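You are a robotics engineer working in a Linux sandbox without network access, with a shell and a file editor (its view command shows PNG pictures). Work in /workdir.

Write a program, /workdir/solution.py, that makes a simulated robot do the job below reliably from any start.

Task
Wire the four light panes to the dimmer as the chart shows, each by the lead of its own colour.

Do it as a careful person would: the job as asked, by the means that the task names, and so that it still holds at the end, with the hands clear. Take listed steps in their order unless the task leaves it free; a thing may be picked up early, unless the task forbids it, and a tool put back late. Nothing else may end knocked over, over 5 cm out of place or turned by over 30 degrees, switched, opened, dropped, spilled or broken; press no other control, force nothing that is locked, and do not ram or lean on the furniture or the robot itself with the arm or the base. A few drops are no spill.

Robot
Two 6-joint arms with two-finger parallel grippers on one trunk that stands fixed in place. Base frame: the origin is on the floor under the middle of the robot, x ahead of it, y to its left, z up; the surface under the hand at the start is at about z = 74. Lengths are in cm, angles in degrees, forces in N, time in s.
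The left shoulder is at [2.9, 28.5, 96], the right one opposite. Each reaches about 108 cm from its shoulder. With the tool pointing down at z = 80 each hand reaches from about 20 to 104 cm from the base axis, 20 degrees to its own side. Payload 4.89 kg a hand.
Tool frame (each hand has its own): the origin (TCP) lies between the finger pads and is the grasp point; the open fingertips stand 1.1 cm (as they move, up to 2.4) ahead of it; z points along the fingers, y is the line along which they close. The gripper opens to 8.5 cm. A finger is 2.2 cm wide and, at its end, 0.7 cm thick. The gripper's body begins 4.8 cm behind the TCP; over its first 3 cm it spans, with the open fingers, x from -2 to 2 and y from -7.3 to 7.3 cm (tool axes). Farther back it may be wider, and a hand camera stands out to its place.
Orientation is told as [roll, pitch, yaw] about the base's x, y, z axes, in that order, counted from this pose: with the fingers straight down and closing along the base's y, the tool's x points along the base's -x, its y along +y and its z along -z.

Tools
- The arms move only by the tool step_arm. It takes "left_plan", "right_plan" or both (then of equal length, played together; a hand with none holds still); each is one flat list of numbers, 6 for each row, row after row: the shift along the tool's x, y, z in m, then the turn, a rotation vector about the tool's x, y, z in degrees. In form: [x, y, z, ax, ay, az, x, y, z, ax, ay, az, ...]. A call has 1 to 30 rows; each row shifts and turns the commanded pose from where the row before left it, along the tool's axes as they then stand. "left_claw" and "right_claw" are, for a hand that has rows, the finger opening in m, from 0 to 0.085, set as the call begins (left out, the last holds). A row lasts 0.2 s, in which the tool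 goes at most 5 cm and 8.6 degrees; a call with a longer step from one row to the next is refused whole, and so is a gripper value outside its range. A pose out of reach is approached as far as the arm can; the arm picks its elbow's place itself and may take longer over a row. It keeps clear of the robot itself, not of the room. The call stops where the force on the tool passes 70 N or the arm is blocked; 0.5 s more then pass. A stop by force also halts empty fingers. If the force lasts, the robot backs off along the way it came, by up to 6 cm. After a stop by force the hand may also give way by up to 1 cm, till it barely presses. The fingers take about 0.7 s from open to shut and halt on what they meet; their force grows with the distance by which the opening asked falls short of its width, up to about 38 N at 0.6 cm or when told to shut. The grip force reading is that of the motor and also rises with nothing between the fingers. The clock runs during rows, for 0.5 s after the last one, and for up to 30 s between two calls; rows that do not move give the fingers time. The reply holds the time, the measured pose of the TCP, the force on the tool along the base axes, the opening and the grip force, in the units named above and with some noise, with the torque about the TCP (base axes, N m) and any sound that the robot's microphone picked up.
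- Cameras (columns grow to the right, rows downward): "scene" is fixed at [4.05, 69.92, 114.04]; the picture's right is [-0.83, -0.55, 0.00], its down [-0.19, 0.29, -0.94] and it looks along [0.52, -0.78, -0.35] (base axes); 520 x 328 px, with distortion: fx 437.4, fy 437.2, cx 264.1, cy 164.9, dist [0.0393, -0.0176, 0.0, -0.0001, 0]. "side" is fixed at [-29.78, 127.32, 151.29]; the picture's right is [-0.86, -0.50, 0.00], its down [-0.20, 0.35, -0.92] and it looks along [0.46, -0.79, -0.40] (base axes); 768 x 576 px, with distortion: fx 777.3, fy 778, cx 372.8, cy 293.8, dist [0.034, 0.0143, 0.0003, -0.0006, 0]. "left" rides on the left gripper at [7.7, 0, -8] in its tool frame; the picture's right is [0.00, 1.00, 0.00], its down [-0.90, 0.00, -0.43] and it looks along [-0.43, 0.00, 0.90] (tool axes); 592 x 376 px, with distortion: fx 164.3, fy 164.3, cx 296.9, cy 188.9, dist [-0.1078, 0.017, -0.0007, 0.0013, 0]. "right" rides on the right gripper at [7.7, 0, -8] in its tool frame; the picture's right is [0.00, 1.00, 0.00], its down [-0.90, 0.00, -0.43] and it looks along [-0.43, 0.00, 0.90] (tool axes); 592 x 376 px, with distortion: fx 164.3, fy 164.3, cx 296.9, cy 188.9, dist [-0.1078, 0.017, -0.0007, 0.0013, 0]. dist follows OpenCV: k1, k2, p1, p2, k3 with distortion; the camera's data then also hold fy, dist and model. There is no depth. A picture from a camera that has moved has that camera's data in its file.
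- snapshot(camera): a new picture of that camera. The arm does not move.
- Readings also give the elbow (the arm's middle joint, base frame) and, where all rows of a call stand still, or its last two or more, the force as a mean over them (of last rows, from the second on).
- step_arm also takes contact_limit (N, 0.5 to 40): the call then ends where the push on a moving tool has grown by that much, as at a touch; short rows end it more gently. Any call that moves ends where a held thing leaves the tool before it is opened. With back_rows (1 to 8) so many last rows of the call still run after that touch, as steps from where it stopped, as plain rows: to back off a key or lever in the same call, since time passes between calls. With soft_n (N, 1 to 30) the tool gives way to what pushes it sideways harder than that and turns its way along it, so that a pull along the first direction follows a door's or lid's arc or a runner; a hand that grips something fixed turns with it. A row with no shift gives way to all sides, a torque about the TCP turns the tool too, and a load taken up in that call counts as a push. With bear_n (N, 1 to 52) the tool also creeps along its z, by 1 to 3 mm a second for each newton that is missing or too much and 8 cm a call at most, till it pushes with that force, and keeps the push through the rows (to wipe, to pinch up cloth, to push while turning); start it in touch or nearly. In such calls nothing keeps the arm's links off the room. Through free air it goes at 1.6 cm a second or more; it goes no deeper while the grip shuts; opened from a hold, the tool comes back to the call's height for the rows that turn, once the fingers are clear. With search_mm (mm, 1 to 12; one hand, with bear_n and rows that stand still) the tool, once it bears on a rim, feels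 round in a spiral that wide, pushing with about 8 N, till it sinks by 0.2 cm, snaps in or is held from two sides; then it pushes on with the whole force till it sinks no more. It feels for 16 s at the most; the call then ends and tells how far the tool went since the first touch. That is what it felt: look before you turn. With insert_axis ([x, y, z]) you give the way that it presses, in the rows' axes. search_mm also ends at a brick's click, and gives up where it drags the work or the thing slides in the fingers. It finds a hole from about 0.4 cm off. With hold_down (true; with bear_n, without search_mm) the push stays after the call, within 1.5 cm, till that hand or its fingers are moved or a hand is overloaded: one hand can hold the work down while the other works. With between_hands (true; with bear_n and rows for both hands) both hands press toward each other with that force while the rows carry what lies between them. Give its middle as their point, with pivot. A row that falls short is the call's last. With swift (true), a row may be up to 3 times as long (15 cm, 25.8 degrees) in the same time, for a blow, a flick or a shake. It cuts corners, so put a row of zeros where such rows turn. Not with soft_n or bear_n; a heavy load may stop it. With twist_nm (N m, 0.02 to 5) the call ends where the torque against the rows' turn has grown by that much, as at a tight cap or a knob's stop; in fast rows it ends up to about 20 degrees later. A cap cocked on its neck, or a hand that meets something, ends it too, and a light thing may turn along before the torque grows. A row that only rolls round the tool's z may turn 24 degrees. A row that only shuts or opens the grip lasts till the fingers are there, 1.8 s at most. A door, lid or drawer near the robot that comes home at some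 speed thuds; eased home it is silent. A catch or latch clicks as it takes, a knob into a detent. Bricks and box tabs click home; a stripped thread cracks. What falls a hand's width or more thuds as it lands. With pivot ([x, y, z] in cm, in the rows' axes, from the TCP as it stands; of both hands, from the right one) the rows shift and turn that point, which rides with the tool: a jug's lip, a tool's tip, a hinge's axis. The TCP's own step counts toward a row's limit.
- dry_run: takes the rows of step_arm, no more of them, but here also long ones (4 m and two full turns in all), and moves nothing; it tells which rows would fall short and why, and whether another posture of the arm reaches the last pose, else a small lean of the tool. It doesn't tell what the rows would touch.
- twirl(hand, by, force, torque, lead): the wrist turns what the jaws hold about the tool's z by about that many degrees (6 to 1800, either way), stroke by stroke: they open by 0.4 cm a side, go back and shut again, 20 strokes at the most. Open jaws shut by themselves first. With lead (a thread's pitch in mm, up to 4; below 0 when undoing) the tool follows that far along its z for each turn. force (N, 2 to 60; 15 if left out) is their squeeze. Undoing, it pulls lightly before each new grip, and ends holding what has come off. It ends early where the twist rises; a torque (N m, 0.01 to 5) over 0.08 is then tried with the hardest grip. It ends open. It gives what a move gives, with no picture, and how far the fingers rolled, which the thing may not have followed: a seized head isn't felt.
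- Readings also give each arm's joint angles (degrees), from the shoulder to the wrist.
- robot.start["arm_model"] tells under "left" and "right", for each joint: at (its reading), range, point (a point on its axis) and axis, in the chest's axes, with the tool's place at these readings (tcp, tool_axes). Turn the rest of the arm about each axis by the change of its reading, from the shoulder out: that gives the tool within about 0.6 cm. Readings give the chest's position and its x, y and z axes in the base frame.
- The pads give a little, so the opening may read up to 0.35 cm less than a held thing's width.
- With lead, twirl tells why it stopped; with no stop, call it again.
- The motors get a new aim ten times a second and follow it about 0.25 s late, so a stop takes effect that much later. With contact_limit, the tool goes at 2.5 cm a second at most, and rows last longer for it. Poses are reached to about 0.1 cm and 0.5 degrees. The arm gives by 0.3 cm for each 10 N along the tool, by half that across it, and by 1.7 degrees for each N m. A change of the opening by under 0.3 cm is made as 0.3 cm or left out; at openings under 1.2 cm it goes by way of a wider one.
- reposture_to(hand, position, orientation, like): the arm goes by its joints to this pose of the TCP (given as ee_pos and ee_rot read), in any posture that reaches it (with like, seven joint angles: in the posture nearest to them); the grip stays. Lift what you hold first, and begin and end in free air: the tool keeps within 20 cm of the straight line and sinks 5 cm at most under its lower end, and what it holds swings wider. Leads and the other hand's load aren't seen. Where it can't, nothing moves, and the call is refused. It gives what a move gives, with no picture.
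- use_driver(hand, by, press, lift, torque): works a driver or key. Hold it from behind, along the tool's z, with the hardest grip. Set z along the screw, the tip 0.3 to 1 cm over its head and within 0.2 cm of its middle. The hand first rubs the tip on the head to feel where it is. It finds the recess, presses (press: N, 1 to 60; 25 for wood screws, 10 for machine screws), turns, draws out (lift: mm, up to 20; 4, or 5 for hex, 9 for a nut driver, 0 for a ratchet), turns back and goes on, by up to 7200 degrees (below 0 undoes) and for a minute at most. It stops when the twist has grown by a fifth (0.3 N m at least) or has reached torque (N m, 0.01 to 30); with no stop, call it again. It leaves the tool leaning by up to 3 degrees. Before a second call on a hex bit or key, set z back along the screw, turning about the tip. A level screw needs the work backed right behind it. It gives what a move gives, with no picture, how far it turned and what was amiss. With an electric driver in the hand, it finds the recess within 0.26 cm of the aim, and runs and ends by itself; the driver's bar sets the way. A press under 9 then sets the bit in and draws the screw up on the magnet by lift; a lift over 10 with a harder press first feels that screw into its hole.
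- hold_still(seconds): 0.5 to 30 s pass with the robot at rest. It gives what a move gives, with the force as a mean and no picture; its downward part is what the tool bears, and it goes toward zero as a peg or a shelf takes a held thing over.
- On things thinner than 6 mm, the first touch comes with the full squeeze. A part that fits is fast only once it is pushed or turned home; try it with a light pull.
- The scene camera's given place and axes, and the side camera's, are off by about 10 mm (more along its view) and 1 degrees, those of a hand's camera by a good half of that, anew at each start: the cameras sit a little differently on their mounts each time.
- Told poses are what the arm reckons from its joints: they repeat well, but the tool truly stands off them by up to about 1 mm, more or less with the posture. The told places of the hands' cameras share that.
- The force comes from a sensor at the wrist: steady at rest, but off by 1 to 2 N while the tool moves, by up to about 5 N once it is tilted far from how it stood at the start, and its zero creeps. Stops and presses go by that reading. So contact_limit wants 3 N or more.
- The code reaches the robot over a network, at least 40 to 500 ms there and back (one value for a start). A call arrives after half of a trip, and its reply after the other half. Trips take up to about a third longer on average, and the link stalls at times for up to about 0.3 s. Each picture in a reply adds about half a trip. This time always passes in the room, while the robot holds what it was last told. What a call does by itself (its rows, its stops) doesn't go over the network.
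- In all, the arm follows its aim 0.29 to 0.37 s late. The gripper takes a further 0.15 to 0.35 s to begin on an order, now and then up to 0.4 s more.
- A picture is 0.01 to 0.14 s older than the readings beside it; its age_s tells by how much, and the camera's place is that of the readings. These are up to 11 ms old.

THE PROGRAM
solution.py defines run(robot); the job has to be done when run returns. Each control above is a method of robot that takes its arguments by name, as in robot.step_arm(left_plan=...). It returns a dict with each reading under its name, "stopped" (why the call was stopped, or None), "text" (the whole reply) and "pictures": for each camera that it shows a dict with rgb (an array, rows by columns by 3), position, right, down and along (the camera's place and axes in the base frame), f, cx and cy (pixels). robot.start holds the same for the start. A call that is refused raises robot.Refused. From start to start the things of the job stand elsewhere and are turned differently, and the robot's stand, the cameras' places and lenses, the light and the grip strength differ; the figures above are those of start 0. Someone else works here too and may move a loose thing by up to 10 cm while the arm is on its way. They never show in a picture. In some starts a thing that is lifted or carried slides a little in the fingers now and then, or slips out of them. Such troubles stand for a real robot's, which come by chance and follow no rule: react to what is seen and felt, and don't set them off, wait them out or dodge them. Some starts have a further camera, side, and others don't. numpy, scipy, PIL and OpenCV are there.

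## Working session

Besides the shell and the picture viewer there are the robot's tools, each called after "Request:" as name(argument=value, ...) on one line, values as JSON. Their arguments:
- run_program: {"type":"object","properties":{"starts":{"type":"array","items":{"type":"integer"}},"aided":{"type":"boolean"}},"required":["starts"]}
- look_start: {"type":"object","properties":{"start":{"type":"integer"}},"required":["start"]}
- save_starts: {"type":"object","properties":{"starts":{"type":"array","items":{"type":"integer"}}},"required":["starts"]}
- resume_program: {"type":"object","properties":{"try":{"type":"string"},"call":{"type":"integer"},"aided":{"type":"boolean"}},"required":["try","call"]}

Start 0 reads:
t: 0.0
left_ee_pos: [53.24, 17.4, 108.74]
left_ee_rot: [0.0, 0.0, -0.1]
left_contact_force: [0.0, 0.0, 0.0]
left_moment: [0.0, 0.0, 0.0]
left_finger_gap: 8.53
left_gripper_force: 0.1
left_joint angles: [12.9, 3.7, 0.0, 94.4, 98.1, 90.0, 12.9]
left_elbow: [8.5, 40.7, 138.41]
right_ee_pos: [66.63, -28.76, 103.7]
right_ee_rot: [0.0, 0.0, 0.0]
right_contact_force: [0.0, 0.0, 0.0]
right_moment: [0.0, 0.0, 0.0]
right_finger_gap: 8.53
right_gripper_force: 0.0
right_joint angles: [-0.2, 16.9, 0.0, 86.0, 102.9, 90.0, -0.1]
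right_elbow: [18.4, -41.3, 136.7]
chest position: [0.0, 0.0, 96.01]
chest axes: [[1.0, 0.0, 0.0], [0.0, 1.0, 0.0], [0.0, 0.0, 1.0]]
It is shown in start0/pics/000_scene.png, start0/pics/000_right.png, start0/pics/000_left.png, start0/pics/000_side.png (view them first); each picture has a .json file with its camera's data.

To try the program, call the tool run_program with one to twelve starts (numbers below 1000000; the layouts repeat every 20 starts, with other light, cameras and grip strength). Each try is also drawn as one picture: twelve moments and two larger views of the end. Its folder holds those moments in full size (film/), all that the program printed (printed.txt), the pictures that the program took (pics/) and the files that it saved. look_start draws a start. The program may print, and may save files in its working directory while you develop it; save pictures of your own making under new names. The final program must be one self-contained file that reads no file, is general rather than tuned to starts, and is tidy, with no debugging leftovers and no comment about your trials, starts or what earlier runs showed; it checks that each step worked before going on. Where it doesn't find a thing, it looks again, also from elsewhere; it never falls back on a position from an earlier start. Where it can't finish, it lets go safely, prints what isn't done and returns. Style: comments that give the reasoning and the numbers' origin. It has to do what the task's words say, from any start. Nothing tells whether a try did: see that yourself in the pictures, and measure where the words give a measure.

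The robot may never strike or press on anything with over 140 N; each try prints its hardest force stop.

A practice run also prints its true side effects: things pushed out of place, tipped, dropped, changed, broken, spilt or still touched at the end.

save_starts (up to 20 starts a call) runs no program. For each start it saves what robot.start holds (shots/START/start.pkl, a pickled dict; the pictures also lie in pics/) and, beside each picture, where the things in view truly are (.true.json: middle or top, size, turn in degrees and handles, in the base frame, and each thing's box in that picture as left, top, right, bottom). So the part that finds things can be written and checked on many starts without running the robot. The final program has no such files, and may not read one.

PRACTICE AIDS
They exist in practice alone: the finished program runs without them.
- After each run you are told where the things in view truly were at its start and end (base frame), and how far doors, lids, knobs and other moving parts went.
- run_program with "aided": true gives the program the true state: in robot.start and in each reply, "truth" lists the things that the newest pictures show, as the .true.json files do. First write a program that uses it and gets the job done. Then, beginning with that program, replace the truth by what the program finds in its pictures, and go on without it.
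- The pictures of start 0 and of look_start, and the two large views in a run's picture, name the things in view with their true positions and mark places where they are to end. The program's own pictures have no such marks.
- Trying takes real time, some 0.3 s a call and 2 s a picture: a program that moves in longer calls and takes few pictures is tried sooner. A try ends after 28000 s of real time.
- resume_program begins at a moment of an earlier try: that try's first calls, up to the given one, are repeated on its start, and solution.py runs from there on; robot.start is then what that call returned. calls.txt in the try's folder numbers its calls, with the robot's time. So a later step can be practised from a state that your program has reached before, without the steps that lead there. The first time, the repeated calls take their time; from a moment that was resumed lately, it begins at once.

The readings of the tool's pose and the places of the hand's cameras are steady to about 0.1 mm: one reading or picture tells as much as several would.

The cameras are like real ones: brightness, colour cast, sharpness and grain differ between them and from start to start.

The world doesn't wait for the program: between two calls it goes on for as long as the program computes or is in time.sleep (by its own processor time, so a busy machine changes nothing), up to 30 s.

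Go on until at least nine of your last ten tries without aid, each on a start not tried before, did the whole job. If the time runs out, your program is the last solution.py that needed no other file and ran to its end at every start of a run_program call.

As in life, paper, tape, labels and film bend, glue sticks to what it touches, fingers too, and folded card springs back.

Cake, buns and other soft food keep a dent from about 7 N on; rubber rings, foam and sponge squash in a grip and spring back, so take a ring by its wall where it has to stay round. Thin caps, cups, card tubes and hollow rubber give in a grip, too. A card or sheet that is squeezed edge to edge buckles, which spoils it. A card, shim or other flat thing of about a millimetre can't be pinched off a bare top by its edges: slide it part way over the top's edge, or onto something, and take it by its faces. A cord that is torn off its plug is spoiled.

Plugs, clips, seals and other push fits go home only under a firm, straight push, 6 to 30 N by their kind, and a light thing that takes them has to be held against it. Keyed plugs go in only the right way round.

```bash
cd /workdir; ls -laR . | head -50; cat start0/pics/*.json; nproc; free -g; python3 -c "import cv2, scipy, numpy; print(cv2.__version__, scipy.__version__, numpy.__version__)"
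```

```text
.:
total 16
drwxr-xr-x  4 agent agent 4096 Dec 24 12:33 .
drwxr-xr-x 22 root  root  4096 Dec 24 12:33 ..
drwxr-xr-x  2 agent agent 4096 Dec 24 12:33 pics
drwxr-xr-x  3 agent agent 4096 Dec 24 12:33 start0

./pics:
total 8
drwxr-xr-x 2 agent agent 4096 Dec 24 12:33 .
drwxr-xr-x 4 agent agent 4096 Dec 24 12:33 ..

./start0:
total 12
drwxr-xr-x 3 agent agent 4096 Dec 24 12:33 .
drwxr-xr-x 4 agent agent 4096 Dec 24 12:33 ..
drwxr-xr-x 2 agent agent 4096 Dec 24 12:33 pics

./start0/pics:
total 1512
drwxr-xr-x 2 agent agent   4096 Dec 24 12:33 .
drwxr-xr-x 3 agent agent   4096 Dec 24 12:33 ..
-rw-r--r-- 1 agent agent    270 Jan  1  1970 000_left.json
-rw-r--r-- 1 agent agent 354359 Jan  1  1970 000_left.png
-rw-r--r-- 1 agent agent    272 Jan  1  1970 000_right.json
-rw-r--r-- 1 agent agent 309880 Jan  1  1970 000_right.png
-rw-r--r-- 1 agent agent    271 Jan  1  1970 000_scene.json
-rw-r--r-- 1 agent agent 234500 Jan  1  1970 000_scene.png
-rw-r--r-- 1 agent agent    276 Jan  1  1970 000_side.json
-rw-r--r-- 1 agent agent 615947 Jan  1  1970 000_side.png
{"position": [45.61, 17.49, 116.78], "right": [0.0013, 1.0, 0.0004], "down": [0.903, -0.0014, 0.4296], "along": [0.4296, -0.0002, -0.903], "f": 164.3, "cx": 296.9, "cy": 188.9, "fy": 164.3, "dist": [-0.1078, 0.017, -0.0007, 0.0013, 0], "model": "radial", "age_s": 0.122}{"position": [58.85, -28.84, 111.75], "right": [0.0007, 1.0, 0.0004], "down": [0.9028, -0.0008, 0.4302], "along": [0.4302, 0.0001, -0.9028], "f": 164.3, "cx": 296.9, "cy": 188.9, "fy": 164.3, "dist": [-0.1078, 0.017, -0.0007, 0.0013, 0], "model": "radial", "age_s": 0.109}{"position": [4.05, 69.92, 114.04], "right": [-0.8327, -0.5537, 0.0], "down": [-0.1919, 0.2886, -0.938], "along": [0.5194, -0.7811, -0.3466], "f": 437.4, "cx": 264.1, "cy": 164.9,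 "fy": 437.2, "dist": [0.0393, -0.0176, 0.0, -0.0001, 0], "model": "radial", "age_s": 0.102}{"position": [-29.78, 127.32, 151.29], "right": [-0.8641, -0.5033, 0.0], "down": [-0.2014, 0.3457, -0.9165], "along": [0.4613, -0.7919, -0.4001], "f": 777.3, "cx": 372.8, "cy": 293.8, "fy": 778.0, "dist": [0.034, 0.0143, 0.0003, -0.0006, 0], "model": "radial", "age_s": 0.123}2
               total        used        free      shared  buff/cache   available
Mem:               3           0           3           0           0           3
Swap:              0           0           0
4.12.0 1.16.1 2.3.5
```

View /workdir/start0/pics/000_scene.png

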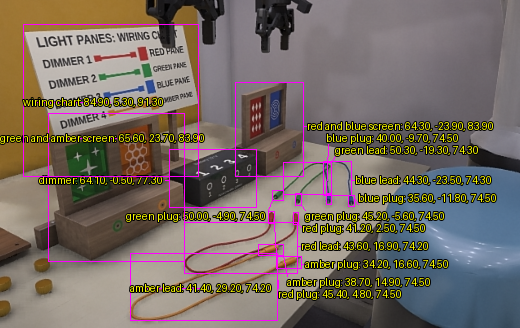

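View /workdir/start0/pics/000_right.png

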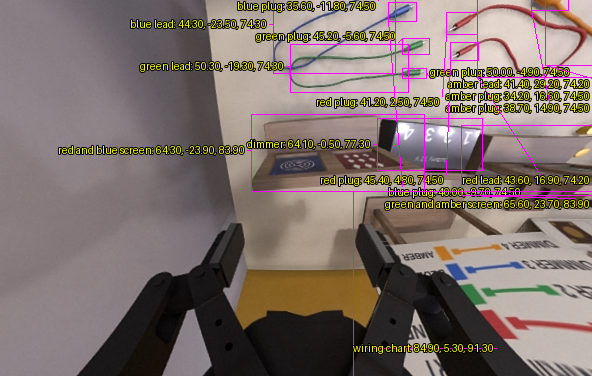

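View /workdir/start0/pics/000_left.png

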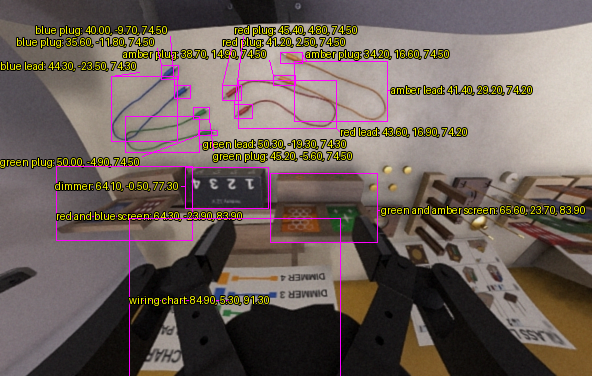

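View /workdir/start0/pics/000_side.png

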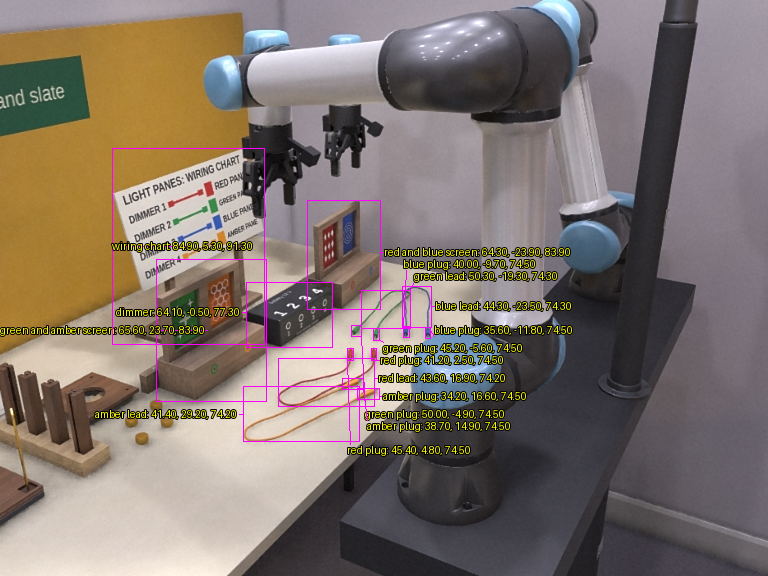

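Request:
save_starts(starts=[0,1,2,3,4,5,6,7,8,9,10,11,12,13,14,15,16,17,18,19])

```text
shots/0: start.pkl, pics/000_scene.true.json, pics/000_right.true.json, pics/000_left.true.json, pics/000_side.true.json
shots/1: start.pkl, pics/000_scene.true.json, pics/000_right.true.json, pics/000_left.true.json, pics/000_side.true.json
shots/2: start.pkl, pics/000_scene.true.json, pics/000_right.true.json, pics/000_left.true.json, pics/000_side.true.json
shots/3: start.pkl, pics/000_scene.true.json, pics/000_right.true.json, pics/000_left.true.json, pics/000_side.true.json
shots/4: start.pkl, pics/000_scene.true.json, pics/000_right.true.json, pics/000_left.true.json, pics/000_side.true.json
shots/5: start.pkl, pics/000_scene.true.json, pics/000_right.true.json, pics/000_left.true.json, pics/000_side.true.json
shots/6: start.pkl, pics/000_scene.true.json, pics/000_right.true.json, pics/000_left.true.json, pics/000_side.true.json
shots/7: start.pkl, pics/000_scene.true.json, pics/000_right.true.json, pics/000_left.true.json, pics/000_side.true.json
shots/8: start.pkl, pics/000_scene.true.json, pics/000_right.true.json, pics/000_left.true.json, pics/000_side.true.json
shots/9: start.pkl, pics/000_scene.true.json, pics/000_right.true.json, pics/000_left.true.json, pics/000_side.true.json
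shots/10: start.pkl, pics/000_scene.true.json, pics/000_right.true.json, pics/000_left.true.json, pics/000_side.true.json
shots/11: start.pkl, pics/000_scene.true.json, pics/000_right.true.json, pics/000_left.true.json, pics/000_side.true.json
shots/12: start.pkl, pics/000_scene.true.json, pics/000_right.true.json, pics/000_left.true.json, pics/000_side.true.json
shots/13: start.pkl, pics/000_scene.true.json, pics/000_right.true.json, pics/000_left.true.json, pics/000_side.true.json
shots/14: start.pkl, pics/000_scene.true.json, pics/000_right.true.json, pics/000_left.true.json, pics/000_side.true.json
shots/15: start.pkl, pics/000_scene.true.json, pics/000_right.true.json, pics/000_left.true.json, pics/000_side.true.json
shots/16: start.pkl, pics/000_scene.true.json, pics/000_right.true.json, pics/000_left.true.json, pics/000_side.true.json
shots/17: start.pkl, pics/000_scene.true.json, pics/000_right.true.json, pics/000_left.true.json, pics/000_side.true.json
shots/18: start.pkl, pics/000_scene.true.json, pics/000_right.true.json, pics/000_left.true.json, pics/000_side.true.json
shots/19: start.pkl, pics/000_scene.true.json, pics/000_right.true.json, pics/000_left.true.json, pics/000_side.true.json
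```

```bash
cd /workdir; ls shots/0/pics shots/1/pics; cat shots/0/pics/000_left.true.json; echo; python3 -c "
import pickle
s=pickle.load(open('shots/0/start.pkl','rb'))
for k,v in s.items():
    if k=='pictures':
        for c,p in v.items(): print(c,{a:(b if a!='rgb' else b.shape) for a,b in p.items()})
    else: print(k,repr(v))
"
```

```text
shots/0/pics:
000_left.json
000_left.png
000_left.true.json
000_right.json
000_right.png
000_right.true.json
000_scene.json
000_scene.png
000_scene.true.json
000_side.json
000_side.png
000_side.true.json

shots/1/pics:
000_left.json
000_left.png
000_left.true.json
000_right.json
000_right.png
000_right.true.json
000_scene.json
000_scene.png
000_scene.true.json
000_side.json
000_side.png
000_side.true.json
{"time_s": 0.0, "things": [{"name": "green lead", "centre": [50.3, -19.3, 74.3], "corners": [[46.1, -7.7, 74.5], [49.5, -29.7, 74.3], [53.1, -29.4, 74.2], [50.3, -7.1, 74.5]], "top_z": 74.6, "box": [125, 116, 199, 152]}, {"name": "green plug", "centre": [45.2, -5.6, 74.5], "size": [1.1, 1.1, 5.0], "yaw": -157.0, "tilt": 90, "foot_top_z": [73.9, 75.2], "box": [193, 107, 209, 119]}, {"name": "green plug", "centre": [50.0, -4.9, 74.5], "size": [1.1, 1.1, 5.0], "yaw": -173.0, "tilt": 90, "foot_top_z": [74.0, 75.1], "box": [198, 130, 217, 135]}, {"name": "amber lead", "centre": [41.4, 29.2, 74.2], "corners": [[35.0, 18.8, 74.5], [39.5, 17.1, 74.5], [46.9, 37.6, 74.2], [43.6, 39.3, 74.2]], "top_z": 74.5, "box": [294, 61, 387, 121]}, {"name": "amber plug", "centre": [34.2, 16.6, 74.5], "size": [1.1, 1.1, 5.0], "yaw": -8.0, "tilt": 90, "foot_top_z": [74.0, 75.1], "box": [280, 52, 302, 63]}, {"name": "amber plug", "centre": [38.7, 14.9, 74.5], "size": [1.1, 1.1, 5.0], "yaw": -16.0, "tilt": 90, "foot_top_z": [74.0, 75.1], "box": [273,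 75, 295, 85]}, {"name": "red lead", "centre": [43.6, 16.9, 74.2], "corners": [[39.8, 4.8, 74.5], [44.2, 6.8, 74.5], [48.6, 25.6, 74.2], [44.7, 26.9, 74.2]], "top_z": 74.5, "box": [238, 80, 336, 128]}, {"name": "red plug", "centre": [41.2, 2.5, 74.5], "size": [1.1, 1.1, 5.0], "yaw": 38.0, "tilt": 90, "foot_top_z": [74.0, 75.1], "box": [222, 85, 241, 100]}, {"name": "red plug", "centre": [45.4, 4.8, 74.5], "size": [1.1, 1.1, 5.0], "yaw": 40.0, "tilt": 90, "foot_top_z": [74.0, 75.1], "box": [234, 104, 252, 118]}, {"name": "blue lead", "centre": [44.3, -23.5, 74.3], "corners": [[36.6, -13.8, 74.5], [47.2, -33.2, 74.3], [50.4, -31.2, 74.6], [41.0, -11.8, 74.5]], "top_z": 74.6, "box": [111, 76, 177, 141]}, {"name": "blue plug", "centre": [35.6, -11.8, 74.5], "size": [1.1, 1.1, 5.0], "yaw": 27.0, "tilt": 90, "foot_top_z": [73.9, 75.2], "box": [161, 65, 178, 79]}, {"name": "blue plug", "centre": [40.0, -9.7, 74.5], "size": [1.1, 1.1, 5.0], "yaw": 25.0, "tilt": 90, "foot_top_z": [73.9, 75.2], "box": [174, 85, 190, 98]}, {"name": "red and blue screen", "centre": [64.3, -23.9, 83.9], "size": [21.6, 9.0, 19.8], "yaw": -85.0, "tilt": 0, "foot_top_z": [74.0, 93.8], "box": [56, 166, 192, 240]}, {"name": "green and amber screen", "centre": [65.6, 23.7, 83.9], "size": [21.6, 9.0, 19.8], "yaw": -90.0, "tilt": 0, "foot_top_z": [74.0, 93.8], "box": [270, 173, 377, 242]}, {"name": "dimmer", "centre": [64.1, -0.5, 77.3], "size": [19.6, 9.0, 6.6], "yaw": -91.0, "tilt": 0, "foot_top_z": [74.0, 80.6], "box": [185, 167, 268, 208]}, {"name": "wiring chart", "centre": [84.9, 5.3, 91.3], "size": [42.0, 13.0, 34.6], "yaw": -87.0, "tilt": 0, "foot_top_z": [74.0, 108.6], "box": [129, 218, 340, 378]}]}
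stopped None
text 't: 0.0\nleft_ee_pos: [53.24, 17.4, 108.74]\nleft_ee_rot: [0.0, 0.0, -0.1]\nleft_contact_force: [0.0, 0.0, 0.0]\nleft_moment: [0.0, 0.0, 0.0]\nleft_finger_gap: 8.53\nleft_gripper_force: 0.1\nleft_joint angles: [12.9, 3.7, 0.0, 94.4, 98.1, 90.0, 12.9]\nleft_elbow: [8.5, 40.7, 138.41]\nright_ee_pos: [66.63, -28.76, 103.7]\nright_ee_rot: [0.0, 0.0, 0.0]\nright_contact_force: [0.0, 0.0, 0.0]\nright_moment: [0.0, 0.0, 0.0]\nright_finger_gap: 8.53\nright_gripper_force: 0.0\nright_joint angles: [-0.2, 16.9, 0.0, 86.0, 102.9, 90.0, -0.1]\nright_elbow: [18.4, -41.3, 136.7]\nchest position: [0.0, 0.0, 96.01]\nchest axes: [[1.0, 0.0, 0.0], [0.0, 1.0, 0.0], [0.0, 0.0, 1.0]]'
t 0.0
left_ee_pos [53.24, 17.4, 108.74]
left_ee_rot [0.0, 0.0, -0.1]
left_contact_force [0.0, 0.0, 0.0]
left_moment [0.0, 0.0, 0.0]
left_finger_gap 8.53
left_gripper_force 0.1
left_joint angles [12.9, 3.7, 0.0, 94.4, 98.1, 90.0, 12.9]
left_elbow [8.5, 40.7, 138.41]
right_ee_pos [66.63, -28.76, 103.7]
right_ee_rot [0.0, 0.0, 0.0]
right_contact_force [0.0, 0.0, 0.0]
right_moment [0.0, 0.0, 0.0]
right_finger_gap 8.53
right_gripper_force 0.0
right_joint angles [-0.2, 16.9, 0.0, 86.0, 102.9, 90.0, -0.1]
right_elbow [18.4, -41.3, 136.7]
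chest position [0.0, 0.0, 96.01]
chest axes [[1.0, 0.0, 0.0], [0.0, 1.0, 0.0], [0.0, 0.0, 1.0]]
scene {'position': array([  4.05,  69.92, 114.04]), 'right': array([-0.8327, -0.5537,  0.    ]), 'down': array([-0.1919,  0.2886, -0.938 ]), 'along': array([ 0.5194, -0.7811, -0.3466]), 'f': 437.4, 'cx': 264.1, 'cy': 164.9, 'fy': 437.2, 'dist': array([ 0.0393, -0.0176,  0.    , -0.0001,  0.    ]), 'model': 'radial', 'age_s': 0.102, 'rgb': (328, 520, 3)}
right {'position': array([ 58.85, -28.84, 111.75]), 'right': array([7.e-04, 1.e+00, 4.e-04]), 'down': array([ 9.028e-01, -8.000e-04,  4.302e-01]), 'along': array([ 4.302e-01,  1.000e-04, -9.028e-01]), 'f': 164.3, 'cx': 296.9, 'cy': 188.9, 'fy': 164.3, 'dist': array([-0.1078,  0.017 , -0.0007,  0.0013,  0.    ]), 'model': 'radial', 'age_s': 0.109, 'rgb': (376, 592, 3)}
left {'position': array([ 45.61,  17.49, 116.78]), 'right': array([1.3e-03, 1.0e+00, 4.0e-04]), 'down': array([ 0.903 , -0.0014,  0.4296]), 'along': array([ 4.296e-01, -2.000e-04, -9.030e-01]), 'f': 164.3, 'cx': 296.9, 'cy': 188.9, 'fy': 164.3, 'dist': array([-0.1078,  0.017 , -0.0007,  0.0013,  0.    ]), 'model': 'radial', 'age_s': 0.122, 'rgb': (376, 592, 3)}
side {'position': array([-29.78, 127.32, 151.29]), 'right': array([-0.8641, -0.5033,  0.    ]), 'down': array([-0.2014,  0.3457, -0.9165]), 'along': array([ 0.4613, -0.7919, -0.4001]), 'f': 777.3, 'cx': 372.8, 'cy': 293.8, 'fy': 778.0, 'dist': array([ 0.034 ,  0.0143,  0.0003, -0.0006,  0.    ]), 'model': 'radial', 'age_s': 0.123, 'rgb': (576, 768, 3)}
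arm_model {'left': {'at': [12.94, 3.69, 0.0, 94.37, 98.05, 90.01, 12.86], 'range': [[-170.0, 170.0], [-95.0, 112.0], [0.0, 0.0], [2.0, 164.0], [-66.0, 273.0], [-170.0, 170.0], [-175.0, 175.0]], 'point': [[6.0, 42.0, 0.0], [2.91, 28.55, 0.0], [2.91, 28.55, 0.0], [8.51, 40.7, 42.41], [46.34, 32.01, 36.91], [43.49, 19.64, 36.91], [53.24, 17.4, 26.91]], 'axis': [[0.0, 0.0, -1.0], [0.2239, 0.9746, 0.0], [0.0, 0.0, 0.0], [0.2239, 0.9746, 0.0], [-0.2239, -0.9746, 0.0], [0.9746, -0.2239, -0.0002], [0.0002, -0.0002, 1.0]], 'slides': [False, False, False, False, False, False, False], 'tcp': [53.23, 17.4, 12.71], 'tool_axes': [[-1.0, 0.0014, 0.0002], [0.0014, 1.0, 0.0002], [-0.0002, 0.0002, -1.0]]}, 'right': {'at': [-0.16, 16.93, 0.0, 85.97, 102.9, 89.98, -0.14], 'range': [[-170.0, 170.0], [-95.0, 112.0], [0.0, 0.0], [2.0, 164.0], [-66.0, 273.0], [-170.0, 170.0], [-175.0, 175.0]], 'point': [[6.0, -42.0, 0.0], [6.04, -28.2, 0.0], [6.04, -28.2, 0.0], [18.38, -41.34, 40.66], [56.59, -41.45, 31.91], [56.62, -28.75, 31.91], [66.62, -28.77, 21.91]], 'axis': [[0.0, 0.0, 1.0], [0.0029, 1.0, 0.0], [0.0, 0.0, 0.0], [0.0029, 1.0, 0.0], [-0.0029, -1.0, 0.0], [-1.0, 0.0029, 0.0], [0.0, 0.0003, -1.0]], 'slides': [False, False, False, False, False, False, False], 'tcp': [66.62, -28.77, 7.71], 'tool_axes': [[-1.0, 0.0004, 0.0], [0.0004, 1.0, 0.0003], [0.0, 0.0003, -1.0]]}}
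```

```bash
cd /workdir; mkdir -p dev; cat > dev/summ.py <<'E'
import pickle, json, glob, numpy as np
from PIL import Image
for s in range(20):
    st=pickle.load(open(f'shots/{s}/start.pkl','rb'))
    things={}
    for f in glob.glob(f'shots/{s}/pics/*.true.json'):
        for t in json.load(open(f))['things']:
            things[(t['name'],tuple(t['centre']))]=t
    print('==',s,list(st['pictures']),st['left_ee_pos'],st['left_ee_rot'],st['right_ee_pos'],st['right_ee_rot'],st['chest position'])
    print('   scene',st['pictures']['scene']['position'],st['pictures']['scene']['f'],st['pictures']['scene']['rgb'].shape,st['pictures']['left']['f'],st['pictures']['left']['rgb'].shape,st['pictures']['left']['dist'])
    for k,t in sorted(things.items()):
        if 'lead' in t['name']: continue
        print('   ',t['name'],t['centre'],t.get('size'),t.get('yaw'))
E
python3 dev/summ.py
```

```text
== 0 ['scene', 'right', 'left', 'side'] [53.24, 17.4, 108.74] [0.0, 0.0, -0.1] [66.63, -28.76, 103.7] [0.0, 0.0, 0.0] [0.0, 0.0, 96.01]
   scene [  4.05  69.92 114.04] 437.4 (328, 520, 3) 164.3 (376, 592, 3) [-0.1078  0.017  -0.0007  0.0013  0.    ]
    amber plug [34.2, 16.6, 74.5] [1.1, 1.1, 5.0] -8.0
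    amber plug [38.7, 14.9, 74.5] [1.1, 1.1, 5.0] -16.0
    blue plug [35.6, -11.8, 74.5] [1.1, 1.1, 5.0] 27.0
    blue plug [40.0, -9.7, 74.5] [1.1, 1.1, 5.0] 25.0
    dimmer [64.1, -0.5, 77.3] [19.6, 9.0, 6.6] -91.0
    green and amber screen [65.6, 23.7, 83.9] [21.6, 9.0, 19.8] -90.0
    green plug [45.2, -5.6, 74.5] [1.1, 1.1, 5.0] -157.0
    green plug [50.0, -4.9, 74.5] [1.1, 1.1, 5.0] -173.0
    red and blue screen [64.3, -23.9, 83.9] [21.6, 9.0, 19.8] -85.0
    red plug [41.2, 2.5, 74.5] [1.1, 1.1, 5.0] 38.0
    red plug [45.4, 4.8, 74.5] [1.1, 1.1, 5.0] 40.0
    wiring chart [84.9, 5.3, 91.3] [42.0, 13.0, 34.6] -87.0
== 1 ['scene', 'right', 'left', 'side'] [51.53, 22.14, 104.02] [0.0, 0.0, 0.1] [61.7, -31.81, 103.22] [0.0, 0.0, 0.0] [0.0, 0.01, 96.01]
   scene [ 10.73  64.81 139.63] 437.4 (328, 520, 3) 164.3 (376, 592, 3) [-0.1078  0.017  -0.0007  0.0013  0.    ]
    amber plug [29.0, 4.3, 74.5] [1.1, 1.1, 5.0] -155.0
    amber plug [33.3, 6.4, 74.5] [1.1, 1.1, 5.0] -155.0
    blue plug [35.1, -1.9, 74.5] [1.1, 1.1, 5.0] -178.0
    blue plug [39.8, -1.6, 74.5] [1.1, 1.1, 5.0] -177.0
    brass thumb nut [60.5, 40.0, 74.7] [2.2, 2.1, 1.4] 90.0
    dimmer [59.9, -0.2, 77.3] [19.6, 9.0, 6.6] -89.0
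    green and amber screen [60.1, 23.0, 83.9] [21.6, 9.0, 19.8] -95.0
    green plug [45.2, -7.3, 74.5] [1.1, 1.1, 5.0] 158.0
    green plug [50.0, -8.4, 74.5] [1.1, 1.1, 5.0] -15.0
    red and blue screen [58.4, -23.3, 83.9] [21.6, 9.0, 19.8] -85.0
    red plug [43.1, 9.3, 74.5] [1.1, 1.1, 5.0] 18.0
    red plug [47.9, 9.6, 74.5] [1.1, 1.1, 5.0] 9.0
== 2 ['scene', 'right', 'left', 'side'] [55.22, 25.83, 104.93] [0.0, -0.1, 0.1] [62.18, -33.02, 108.24] [-0.1, 0.0, 0.0] [-0.01, 0.01, 96.01]
   scene [  0.27  70.94 121.26] 437.4 (328, 520, 3) 164.3 (376, 592, 3) [-0.1078  0.017  -0.0007  0.0013  0.    ]
    amber plug [28.5, 8.0, 74.5] [1.1, 1.1, 5.0] 155.0
    amber plug [33.2, 6.2, 74.5] [1.1, 1.1, 5.0] 159.0
    blue plug [29.9, -13.0, 74.5] [1.1, 1.1, 5.0] 34.0
    blue plug [34.0, -10.4, 74.5] [1.1, 1.1, 5.0] 34.0
    brass thumb nut [60.5, 40.0, 74.7] [2.2, 2.1, 1.4] 90.0
    green and amber screen [56.0, 24.8, 83.9] [21.6, 9.0, 19.8] -100.0
    green plug [46.3, -12.1, 74.5] [1.1, 1.1, 5.0] 158.0
    green plug [50.7, -13.9, 74.5] [1.1, 1.1, 5.0] 156.0
    red and blue screen [61.0, -24.0, 83.9] [21.6, 9.0, 19.8] -90.0
    red plug [40.5, 0.8, 74.5] [1.1, 1.1, 5.0] 4.0
    red plug [45.3, 0.7, 74.5] [1.1, 1.1, 5.0] 10.0
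    wiring chart [77.0, 8.6, 91.3] [42.0, 13.0, 34.6] -91.0
== 3 ['scene', 'right', 'left', 'side'] [62.84, 22.18, 103.19] [0.0, 0.0, 0.0] [50.82, -23.52, 110.76] [-0.1, 0.1, 0.1] [0.01, 0.01, 96.0]
   scene [ 19.76  72.4  136.55] 403.9 (328, 520, 3) 164.3 (376, 592, 3) [-0.1078  0.017  -0.0007  0.0013  0.    ]
    amber plug [31.2, 9.6, 74.5] [1.1, 1.1, 5.0] 151.0
    amber plug [36.2, 8.2, 74.5] [1.1, 1.1, 5.0] 162.0
    blue plug [31.0, -11.1, 74.5] [1.1, 1.1, 5.0] 144.0
    blue plug [35.8, -11.7, 74.5] [1.1, 1.1, 5.0] -4.0
    brass thumb nut [60.5, 40.0, 74.7] [2.2, 2.1, 1.4] 90.0
    dimmer [58.5, -0.4, 77.3] [19.6, 9.0, 6.6] -92.0
    green and amber screen [57.7, 23.8, 83.9] [21.6, 9.0, 19.8] -96.0
    green plug [40.2, -4.4, 74.5] [1.1, 1.1, 5.0] 143.0
    green plug [45.0, -4.6, 74.5] [1.1, 1.1, 5.0] 2.0
    red and blue screen [58.2, -24.3, 83.9] [21.6, 9.0, 19.8] -88.0
    red plug [43.2, 10.6, 74.5] [1.1, 1.1, 5.0] 3.0
    red plug [47.9, 10.2, 74.5] [1.1, 1.1, 5.0] 2.0
== 4 ['scene', 'right', 'left', 'side'] [60.29, 20.22, 108.11] [0.0, 0.0, -0.1] [55.56, -26.55, 111.03] [0.0, 0.0, -0.2] [0.01, 0.0, 96.0]
   scene [  4.    70.94 125.33] 437.4 (328, 520, 3) 164.3 (376, 592, 3) [-0.1078  0.017  -0.0007  0.0013  0.    ]
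    amber plug [29.8, 3.5, 74.5] [1.1, 1.1, 5.0] -6.0
    amber plug [33.7, 0.8, 74.5] [1.1, 1.1, 5.0] -16.0
    blue plug [33.0, -18.5, 74.5] [1.1, 1.1, 5.0] 38.0
    blue plug [37.7, -17.5, 74.6] [1.1, 1.1, 5.0] 10.0
    dimmer [60.5, 0.7, 77.3] [19.6, 9.0, 6.6] -87.0
    green and amber screen [57.7, 23.7, 83.9] [21.6, 9.0, 19.8] -84.0
    green plug [42.1, -14.8, 74.5] [1.1, 1.1, 5.0] -11.0
    green plug [46.8, -15.7, 74.5] [1.1, 1.1, 5.0] -7.0
    red and blue screen [57.1, -23.5, 83.9] [21.6, 9.0, 19.8] -103.0
    red plug [40.0, 5.9, 74.6] [1.1, 1.1, 5.0] -25.0
    red plug [44.7, 5.0, 74.5] [1.1, 1.1, 5.0] -7.0
    wiring chart [80.7, 0.0, 91.3] [42.0, 13.0, 34.6] -101.0
== 5 ['scene', 'right', 'left', 'side'] [63.46, 19.96, 101.09] [0.0, 0.0, 0.0] [52.0, -20.99, 104.76] [0.0, -0.1, 0.0] [-0.0, -0.0, 95.99]
   scene [  2.77  71.82 124.09] 437.4 (328, 520, 3) 164.3 (376, 592, 3) [-0.1078  0.017  -0.0007  0.0013  0.    ]
    amber plug [31.6, 3.9, 74.5] [1.1, 1.1, 5.0] -18.0
    amber plug [35.7, 1.5, 74.5] [1.1, 1.1, 5.0] -26.0
    blue plug [25.8, -11.5, 74.5] [1.1, 1.1, 5.0] -18.0
    blue plug [30.4, -13.0, 74.5] [1.1, 1.1, 5.0] -18.0
    brass thumb nut [60.5, 40.0, 74.7] [2.2, 2.1, 1.4] 90.0
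    dimmer [61.0, 0.0, 77.3] [19.6, 9.0, 6.6] -90.0
    green and amber screen [56.1, 24.9, 84.0] [21.6, 9.0, 19.8] -67.0
    green plug [38.9, -13.3, 74.5] [1.1, 1.1, 5.0] -164.0
    green plug [42.8, -10.6, 74.5] [1.1, 1.1, 5.0] 36.0
    red and blue screen [58.4, -23.4, 83.9] [21.6, 9.0, 19.8] -88.0
    red plug [49.2, 7.3, 74.5] [1.1, 1.1, 5.0] 47.0
    red plug [54.0, 7.1, 74.5] [1.1, 1.1, 5.0] 0.0
== 6 ['scene', 'right', 'left', 'side'] [55.23, 26.43, 103.29] [0.0, 0.0, 0.0] [63.9, -21.85, 102.04] [0.0, 0.0, -0.1] [0.02, -0.01, 96.0]
   scene [ 34.06  72.97 136.73] 411.3 (328, 520, 3) 164.3 (376, 592, 3) [-0.1078  0.017  -0.0007  0.0013  0.    ]
    amber plug [34.6, 12.6, 74.5] [1.1, 1.1, 5.0] 14.0
    amber plug [39.4, 12.6, 74.5] [1.1, 1.1, 5.0] 5.0
    blue plug [38.4, 2.5, 74.5] [1.1, 1.1, 5.0] 37.0
    blue plug [42.3, 5.4, 74.5] [1.1, 1.1, 5.0] 42.0
    brass thumb nut [65.5, 40.0, 74.7] [2.2, 2.1, 1.4] 90.0
    dimmer [62.2, 0.2, 77.3] [19.6, 9.0, 6.6] -95.0
    green and amber screen [63.4, 24.4, 83.9] [21.6, 9.0, 19.8] -103.0
    green plug [47.3, -5.6, 74.6] [1.1, 1.1, 5.0] -109.0
    green plug [52.1, -4.2, 74.6] [1.1, 1.1, 5.0] -178.0
    red and blue screen [61.6, -23.9, 83.9] [21.6, 9.0, 19.8] -98.0
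    red plug [45.5, 12.1, 74.5] [1.1, 1.1, 5.0] 13.0
    red plug [50.3, 12.1, 74.5] [1.1, 1.1, 5.0] 5.0
== 7 ['scene', 'right', 'left', 'side'] [63.13, 23.93, 107.5] [0.0, 0.1, -0.1] [52.81, -18.79, 108.65] [0.0, 0.1, -0.1] [0.0, 0.01, 95.99]
   scene [  3.1   76.71 108.16] 403.5 (328, 520, 3) 164.3 (376, 592, 3) [-0.1078  0.017  -0.0007  0.0013  0.    ]
    amber plug [28.0, 14.0, 74.5] [1.1, 1.1, 5.0] -161.0
    amber plug [32.5, 15.7, 74.5] [1.1, 1.1, 5.0] -161.0
    blue plug [30.8, -3.6, 74.5] [1.1, 1.1, 5.0] 175.0
    blue plug [35.5, -4.7, 74.5] [1.1, 1.1, 5.0] 0.0
    dimmer [59.2, -1.0, 77.3] [19.6, 9.0, 6.6] -95.0
    green and amber screen [57.0, 22.8, 84.0] [21.6, 9.0, 19.8] -79.0
    green plug [39.4, -11.8, 74.5] [1.1, 1.1, 5.0] 160.0
    green plug [43.9, -13.5, 74.5] [1.1, 1.1, 5.0] 145.0
    red and blue screen [53.1, -23.7, 83.9] [21.6, 9.0, 19.8] -91.0
    red plug [46.5, 5.0, 74.5] [1.1, 1.1, 5.0] -2.0
    red plug [51.1, 3.6, 74.5] [1.1, 1.1, 5.0] -12.0
    wiring chart [78.8, -8.1, 91.3] [42.0, 13.0, 34.6] -79.0
== 8 ['scene', 'right', 'left', 'side'] [54.85, 27.01, 104.71] [0.0, 0.0, 0.1] [64.65, -28.84, 106.9] [-0.1, 0.0, 0.0] [0.0, 0.0, 95.99]
   scene [ -1.92  58.73 141.34] 437.4 (328, 520, 3) 164.3 (376, 592, 3) [-0.1078  0.017  -0.0007  0.0013  0.    ]
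    amber plug [41.1, -0.9, 74.5] [1.1, 1.1, 5.0] -26.0
    amber plug [45.2, -3.4, 74.5] [1.1, 1.1, 5.0] -28.0
    blue plug [27.0, -14.8, 74.5] [1.1, 1.1, 5.0] 117.0
    blue plug [31.3, -13.1, 74.5] [1.1, 1.1, 5.0] 22.0
    brass thumb nut [60.5, 40.0, 74.7] [2.2, 2.1, 1.4] 90.0
    green and amber screen [56.6, 24.1, 84.0] [21.6, 9.0, 19.8] -77.0
    green plug [42.1, -12.0, 74.5] [1.1, 1.1, 5.0] 156.0
    green plug [45.9, -14.2, 74.6] [1.1, 1.1, 5.0] -25.0
    red and blue screen [60.4, -24.5, 83.9] [21.6, 9.0, 19.8] -91.0
    red plug [40.6, 14.1, 74.5] [1.1, 1.1, 5.0] 21.0
    red plug [45.4, 14.6, 74.5] [1.1, 1.1, 5.0] 13.0
    wiring chart [78.1, -10.1, 91.3] [42.0, 13.0, 34.6] -88.0
== 9 ['scene', 'right', 'left', 'side'] [61.3, 28.52, 107.02] [0.0, 0.0, 0.0] [57.17, -26.47, 103.61] [0.0, 0.0, 0.0] [0.0, 0.01, 95.99]
   scene [ 21.5   65.58 142.71] 437.4 (328, 520, 3) 164.3 (376, 592, 3) [-0.1078  0.017  -0.0007  0.0013  0.    ]
    amber plug [28.0, 8.6, 74.5] [1.1, 1.1, 5.0] 12.0
    amber plug [31.0, 10.7, 74.5] [1.1, 1.1, 5.0] -172.0
    blue plug [26.9, -1.2, 74.5] [1.1, 1.1, 5.0] -28.0
    blue plug [31.1, -3.7, 74.5] [1.1, 1.1, 5.0] -27.0
    brass thumb nut [60.5, 40.0, 74.7] [2.2, 2.1, 1.4] 90.0
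    green and amber screen [59.7, 23.3, 83.9] [21.6, 9.0, 19.8] -93.0
    green plug [42.7, -7.5, 74.5] [1.1, 1.1, 5.0] 146.0
    green plug [47.5, -7.4, 74.5] [1.1, 1.1, 5.0] 5.0
    red and blue screen [56.2, -23.2, 83.9] [21.6, 9.0, 19.8] -83.0
    red plug [38.8, 3.4, 74.5] [1.1, 1.1, 5.0] 28.0
    red plug [43.1, 5.4, 74.5] [1.1, 1.1, 5.0] 32.0
    wiring chart [76.7, -6.2, 91.3] [42.0, 13.0, 34.6] -98.0
== 10 ['scene', 'right', 'left', 'side'] [61.1, 22.86, 103.19] [-0.1, 0.0, 0.0] [55.26, -22.99, 100.95] [0.0, 0.0, 0.0] [0.03, -0.03, 96.0]
   scene [ 13.89  62.85 142.35] 437.4 (328, 520, 3) 164.3 (376, 592, 3) [-0.1078  0.017  -0.0007  0.0013  0.    ]
    amber plug [25.7, 0.9, 74.5] [1.1, 1.1, 5.0] -167.0
    amber plug [31.3, 1.7, 74.5] [1.1, 1.1, 5.0] -162.0
    blue plug [30.2, -12.0, 74.5] [1.1, 1.1, 5.0] 146.0
    blue plug [35.0, -12.5, 74.5] [1.1, 1.1, 5.0] -2.0
    dimmer [59.4, -0.4, 77.3] [19.6, 9.0, 6.6] -85.0
    green and amber screen [61.0, 24.0, 83.9] [21.6, 9.0, 19.8] -90.0
    green plug [39.0, -10.7, 74.5] [1.1, 1.1, 5.0] 167.0
    green plug [43.7, -9.8, 74.5] [1.1, 1.1, 5.0] -172.0
    red and blue screen [56.4, -26.3, 84.0] [21.6, 9.0, 19.8] -116.0
    red plug [41.2, 1.4, 74.5] [1.1, 1.1, 5.0] 22.0
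    red plug [45.9, 2.1, 74.5] [1.1, 1.1, 5.0] 14.0
    wiring chart [74.5, -8.3, 91.3] [42.0, 13.0, 34.6] -92.0
== 11 ['scene', 'right', 'left', 'side'] [53.27, 17.4, 107.58] [-0.1, 0.0, 0.1] [54.68, -36.28, 104.13] [0.0, 0.0, 0.0] [-0.01, 0.02, 95.99]
   scene [  9.51  64.07 136.37] 399.4 (328, 520, 3) 164.3 (376, 592, 3) [-0.1078  0.017  -0.0007  0.0013  0.    ]
    amber plug [32.1, 8.6, 74.5] [1.1, 1.1, 5.0] 163.0
    amber plug [36.6, 8.1, 74.5] [1.1, 1.1, 5.0] -10.0
    blue plug [29.4, -2.7, 74.5] [1.1, 1.1, 5.0] -147.0
    blue plug [33.2, 0.0, 74.5] [1.1, 1.1, 5.0] -147.0
    brass thumb nut [60.5, 35.0, 74.7] [2.2, 2.1, 1.4] 90.0
    dimmer [59.7, -5.1, 77.3] [19.6, 9.0, 6.6] -89.0
    green and amber screen [59.4, 18.4, 83.9] [21.6, 9.0, 19.8] -93.0
    green plug [39.6, -6.9, 74.6] [1.1, 1.1, 5.0] -115.0
    green plug [44.3, -5.7, 74.5] [1.1, 1.1, 5.0] 27.0
    red and blue screen [55.6, -30.8, 83.9] [21.6, 9.0, 19.8] -112.0
    red plug [42.9, 10.6, 74.5] [1.1, 1.1, 5.0] 4.0
    red plug [48.2, 11.6, 74.5] [1.1, 1.1, 5.0] 15.0
== 12 ['scene', 'right', 'left', 'side'] [63.62, 31.79, 108.93] [0.0, 0.0, 0.0] [55.29, -28.69, 103.4] [0.0, 0.1, -0.1] [0.0, 0.0, 96.02]
   scene [  4.76  76.49 117.27] 437.4 (328, 520, 3) 164.3 (376, 592, 3) [-0.1078  0.017  -0.0007  0.0013  0.    ]
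    amber plug [27.7, 9.5, 74.5] [1.1, 1.1, 5.0] 2.0
    amber plug [32.4, 8.6, 74.5] [1.1, 1.1, 5.0] -6.0
    blue plug [31.9, -4.6, 74.5] [1.1, 1.1, 5.0] 163.0
    blue plug [36.6, -3.7, 74.5] [1.1, 1.1, 5.0] 15.0
    brass thumb nut [60.5, 40.0, 74.7] [2.2, 2.1, 1.4] 90.0
    green and amber screen [59.4, 23.9, 83.9] [21.6, 9.0, 19.8] -82.0
    green plug [43.3, -3.5, 74.5] [1.1, 1.1, 5.0] -164.0
    green plug [47.6, -1.4, 74.5] [1.1, 1.1, 5.0] 27.0
    lantern roof [72.5, 44.5, 75.6] [12.4, 12.4, 0.8] -90.0
    red and blue screen [56.7, -24.3, 83.9] [21.6, 9.0, 19.8] -101.0
    red plug [43.7, 14.9, 74.5] [1.1, 1.1, 5.0] 25.0
    red plug [48.4, 15.8, 74.5] [1.1, 1.1, 5.0] 17.0
== 13 ['scene', 'right', 'left', 'side'] [57.66, 14.48, 106.84] [0.0, 0.0, 0.0] [54.31, -47.78, 108.02] [0.0, 0.0, 0.0] [0.01, 0.01, 96.0]
   scene [  7.09  65.61 106.97] 399.4 (328, 520, 3) 164.3 (376, 592, 3) [-0.1078  0.017  -0.0007  0.0013  0.    ]
    amber plug [37.8, 9.2, 74.5] [1.1, 1.1, 5.0] 19.0
    amber plug [42.6, 9.6, 74.5] [1.1, 1.1, 5.0] 10.0
    blue plug [29.0, -6.7, 74.5] [1.1, 1.1, 5.0] 148.0
    blue plug [33.8, -7.0, 74.5] [1.1, 1.1, 5.0] 1.0
    brass thumb nut [55.0, 33.0, 74.7] [2.2, 2.1, 1.4] 90.0
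    brass thumb nut [60.5, 30.0, 74.7] [2.2, 2.1, 1.4] 90.0
    green and amber screen [59.2, 13.8, 83.9] [21.6, 9.0, 19.8] -87.0
    green plug [39.0, -15.7, 74.5] [1.1, 1.1, 5.0] 152.0
    green plug [43.8, -15.1, 74.5] [1.1, 1.1, 5.0] 11.0
    red and blue screen [59.3, -33.1, 83.9] [21.6, 9.0, 19.8] -94.0
    red plug [46.5, 5.7, 74.5] [1.1, 1.1, 5.0] 12.0
    red plug [51.3, 5.6, 74.5] [1.1, 1.1, 5.0] 4.0
== 14 ['scene', 'right', 'left', 'side'] [51.67, 21.73, 110.02] [0.0, 0.0, 0.0] [58.61, -30.73, 108.07] [0.0, 0.1, -0.1] [0.0, 0.01, 96.0]
   scene [ 21.96  78.08 109.66] 437.4 (328, 520, 3) 164.3 (376, 592, 3) [-0.1078  0.017  -0.0007  0.0013  0.    ]
    amber plug [35.7, 1.1, 74.5] [1.1, 1.1, 5.0] 12.0
    amber plug [40.5, 1.0, 74.5] [1.1, 1.1, 5.0] 4.0
    blue plug [32.8, -14.4, 74.5] [1.1, 1.1, 5.0] 147.0
    blue plug [37.6, -14.8, 74.5] [1.1, 1.1, 5.0] -1.0
    brass thumb nut [60.0, 43.0, 74.7] [2.2, 2.1, 1.4] 90.0
    dimmer [64.7, 0.0, 77.3] [19.6, 9.0, 6.6] -87.0
    green and amber screen [65.3, 23.9, 83.9] [21.6, 9.0, 19.8] -88.0
    green plug [42.8, -11.5, 74.5] [1.1, 1.1, 5.0] 71.0
    green plug [47.2, -9.5, 74.5] [1.1, 1.1, 5.0] 27.0
    red and blue screen [60.3, -23.1, 84.0] [21.6, 9.0, 19.8] -86.0
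    red plug [50.1, 1.1, 74.5] [1.1, 1.1, 5.0] 27.0
    red plug [54.9, 1.8, 74.5] [1.1, 1.1, 5.0] 14.0
== 15 ['scene', 'right', 'left', 'side'] [64.24, 21.7, 102.6] [0.0, 0.0, 0.0] [56.88, -17.78, 105.19] [0.0, 0.0, 0.0] [0.01, 0.01, 96.0]
   scene [-8.7000e-01 -3.0000e-02  1.4795e+02] 220.0 (328, 520, 3) 164.3 (376, 592, 3) [-0.1078  0.017  -0.0007  0.0013  0.    ]
    amber plug [31.6, 13.9, 74.5] [1.1, 1.1, 5.0] -28.0
    amber plug [34.9, 14.3, 74.5] [1.1, 1.1, 5.0] 151.0
    blue plug [30.8, -12.8, 74.5] [1.1, 1.1, 5.0] 140.0
    blue plug [35.5, -13.7, 74.5] [1.1, 1.1, 5.0] -7.0
    dimmer [58.6, 0.2, 77.3] [19.6, 9.0, 6.6] -90.0
    green and amber screen [55.3, 24.9, 83.9] [21.6, 9.0, 19.8] -79.0
    green plug [43.6, -16.3, 74.5] [1.1, 1.1, 5.0] 132.0
    green plug [48.2, -17.3, 74.5] [1.1, 1.1, 5.0] -9.0
    red and blue screen [57.3, -23.1, 83.9] [21.6, 9.0, 19.8] -91.0
    red plug [41.2, 4.2, 74.5] [1.1, 1.1, 5.0] 172.0
    red plug [45.9, 7.8, 74.5] [1.1, 1.1, 5.0] 168.0
    wiring chart [77.4, -10.8, 91.3] [42.0, 13.0, 34.6] -77.0
== 16 ['scene', 'right', 'left', 'side'] [70.34, 25.6, 102.09] [0.0, 0.0, 0.0] [51.86, -21.35, 109.57] [0.0, 0.0, 0.0] [0.01, -0.01, 95.99]
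   scene [  9.91  77.06 109.02] 427.8 (328, 520, 3) 164.3 (376, 592, 3) [-0.1078  0.017  -0.0007  0.0013  0.    ]
    amber plug [47.7, 18.1, 74.5] [1.1, 1.1, 5.0] 25.0
    amber plug [52.4, 19.1, 74.5] [1.1, 1.1, 5.0] 17.0
    blue plug [33.4, -7.1, 74.5] [1.1, 1.1, 5.0] 147.0
    blue plug [38.1, -7.4, 74.5] [1.1, 1.1, 5.0] 0.0
    brass thumb nut [65.5, 40.0, 74.7] [2.2, 2.1, 1.4] 90.0
    green and amber screen [65.0, 23.8, 83.9] [21.6, 9.0, 19.8] -86.0
    green plug [45.7, -10.9, 74.5] [1.1, 1.1, 5.0] -168.0
    green plug [49.8, -8.5, 74.5] [1.1, 1.1, 5.0] 32.0
    red and blue screen [60.7, -22.1, 83.9] [21.6, 9.0, 19.8] -80.0
    red plug [49.1, 0.5, 74.5] [1.1, 1.1, 5.0] 128.0
    red plug [53.7, -0.9, 74.5] [1.1, 1.1, 5.0] -8.0
    wiring chart [79.8, 1.2, 91.3] [42.0, 13.0, 34.6] -87.0
== 17 ['scene', 'right', 'left', 'side'] [70.25, 28.29, 101.25] [0.0, 0.0, 0.0] [51.72, -21.6, 109.55] [0.0, 0.1, 0.0] [0.01, -0.0, 95.99]
   scene [ 23.91  84.24 111.83] 390.3 (328, 520, 3) 164.3 (376, 592, 3) [-0.1078  0.017  -0.0007  0.0013  0.    ]
    amber plug [33.5, 18.6, 74.5] [1.1, 1.1, 5.0] 24.0
    amber plug [37.9, 19.3, 74.5] [1.1, 1.1, 5.0] 8.0
    blue plug [32.7, 0.0, 74.5] [1.1, 1.1, 5.0] 139.0
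    blue plug [37.4, -1.1, 74.5] [1.1, 1.1, 5.0] -9.0
    brass thumb nut [60.5, 40.0, 74.7] [2.2, 2.1, 1.4] 90.0
    green and amber screen [59.2, 25.2, 83.9] [21.6, 9.0, 19.8] -82.0
    green plug [44.7, -12.0, 74.5] [1.1, 1.1, 5.0] 152.0
    green plug [49.4, -11.4, 74.5] [1.1, 1.1, 5.0] 11.0
    lantern roof [72.5, 44.5, 75.6] [12.4, 12.4, 0.8] -90.0
    red plug [39.2, 12.6, 74.5] [1.1, 1.1, 5.0] 6.0
    red plug [43.9, 12.7, 74.5] [1.1, 1.1, 5.0] 13.0
    roof rest [72.5, 44.5, 74.6] [9.2, 9.0, 1.2] -90.0
== 18 ['scene', 'right', 'left', 'side'] [61.59, 25.34, 110.36] [0.0, 0.0, 0.0] [58.16, -29.52, 104.42] [0.0, 0.0, 0.0] [-0.01, -0.02, 96.0]
   scene [  6.58  61.67 142.04] 416.2 (328, 520, 3) 164.3 (376, 592, 3) [-0.1078  0.017  -0.0007  0.0013  0.    ]
    amber plug [26.6, 11.8, 74.5] [1.1, 1.1, 5.0] -3.0
    amber plug [31.3, 10.8, 74.5] [1.1, 1.1, 5.0] -8.0
    blue plug [31.9, -12.5, 74.5] [1.1, 1.1, 5.0] 54.0
    blue plug [36.3, -10.7, 74.5] [1.1, 1.1, 5.0] 26.0
    brass thumb nut [60.5, 40.0, 74.7] [2.2, 2.1, 1.4] 90.0
    green and amber screen [58.7, 24.2, 83.9] [21.6, 9.0, 19.8] -103.0
    green plug [39.1, -1.6, 74.5] [1.1, 1.1, 5.0] 4.0
    green plug [43.8, -2.3, 74.5] [1.1, 1.1, 5.0] -7.0
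    red and blue screen [56.5, -23.9, 83.9] [21.6, 9.0, 19.8] -99.0
    red plug [38.3, 8.5, 74.5] [1.1, 1.1, 5.0] 19.0
    red plug [42.6, 10.3, 74.5] [1.1, 1.1, 5.0] 23.0
    wiring chart [74.8, 7.4, 91.3] [42.0, 13.0, 34.6] -93.0
== 19 ['scene', 'right', 'left', 'side'] [53.85, 15.29, 104.43] [0.0, 0.0, 0.0] [53.9, -36.62, 107.56] [0.0, 0.0, 0.0] [0.01, -0.01, 96.03]
   scene [ 28.43  79.14 118.  ] 437.4 (328, 520, 3) 164.3 (376, 592, 3) [-0.1078  0.017  -0.0007  0.0013  0.    ]
    amber plug [38.9, -7.0, 74.5] [1.1, 1.1, 5.0] -34.0
    amber plug [42.6, -9.9, 74.5] [1.1, 1.1, 5.0] 141.0
    blue plug [28.4, -6.6, 74.5] [1.1, 1.1, 5.0] 148.0
    blue plug [33.2, -6.9, 74.5] [1.1, 1.1, 5.0] 0.0
    brass thumb nut [60.5, 35.0, 74.7] [2.2, 2.1, 1.4] 90.0
    dimmer [58.8, -5.1, 77.4] [19.6, 9.0, 6.6] -84.0
    green and amber screen [59.0, 18.4, 84.0] [21.6, 9.0, 19.8] -91.0
    green plug [38.9, -17.4, 74.5] [1.1, 1.1, 5.0] 130.0
    green plug [43.5, -18.6, 74.5] [1.1, 1.1, 5.0] -11.0
    red and blue screen [59.2, -28.3, 83.9] [21.6, 9.0, 19.8] -90.0
    red plug [43.7, 13.6, 74.5] [1.1, 1.1, 5.0] -23.0
    red plug [47.9, 11.3, 74.5] [1.1, 1.1, 5.0] 149.0
```

```bash
cd /workdir; cat > dev/mont.py <<'E'
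import pickle, numpy as np
from PIL import Image
for cam in ['scene','left','right']:
  for part in range(2):
    ims=[]
    for s in range(part*10,part*10+10):
        st=pickle.load(open(f'shots/{s}/start.pkl','rb'))
        ims.append(st['pictures'][cam]['rgb'])
    h=max(i.shape[0] for i in ims); w=max(i.shape[1] for i in ims)
    M=np.zeros((4*h,3*w,3),np.uint8)
    for k,i in enumerate(ims):
        M[k//3*h:k//3*h+i.shape[0],k%3*w:k%3*w+i.shape[1]]=i
    Image.fromarray(M).save(f'dev/m_{cam}{part}.png')
E
python3 dev/mont.py
```

```text
(no output)
```

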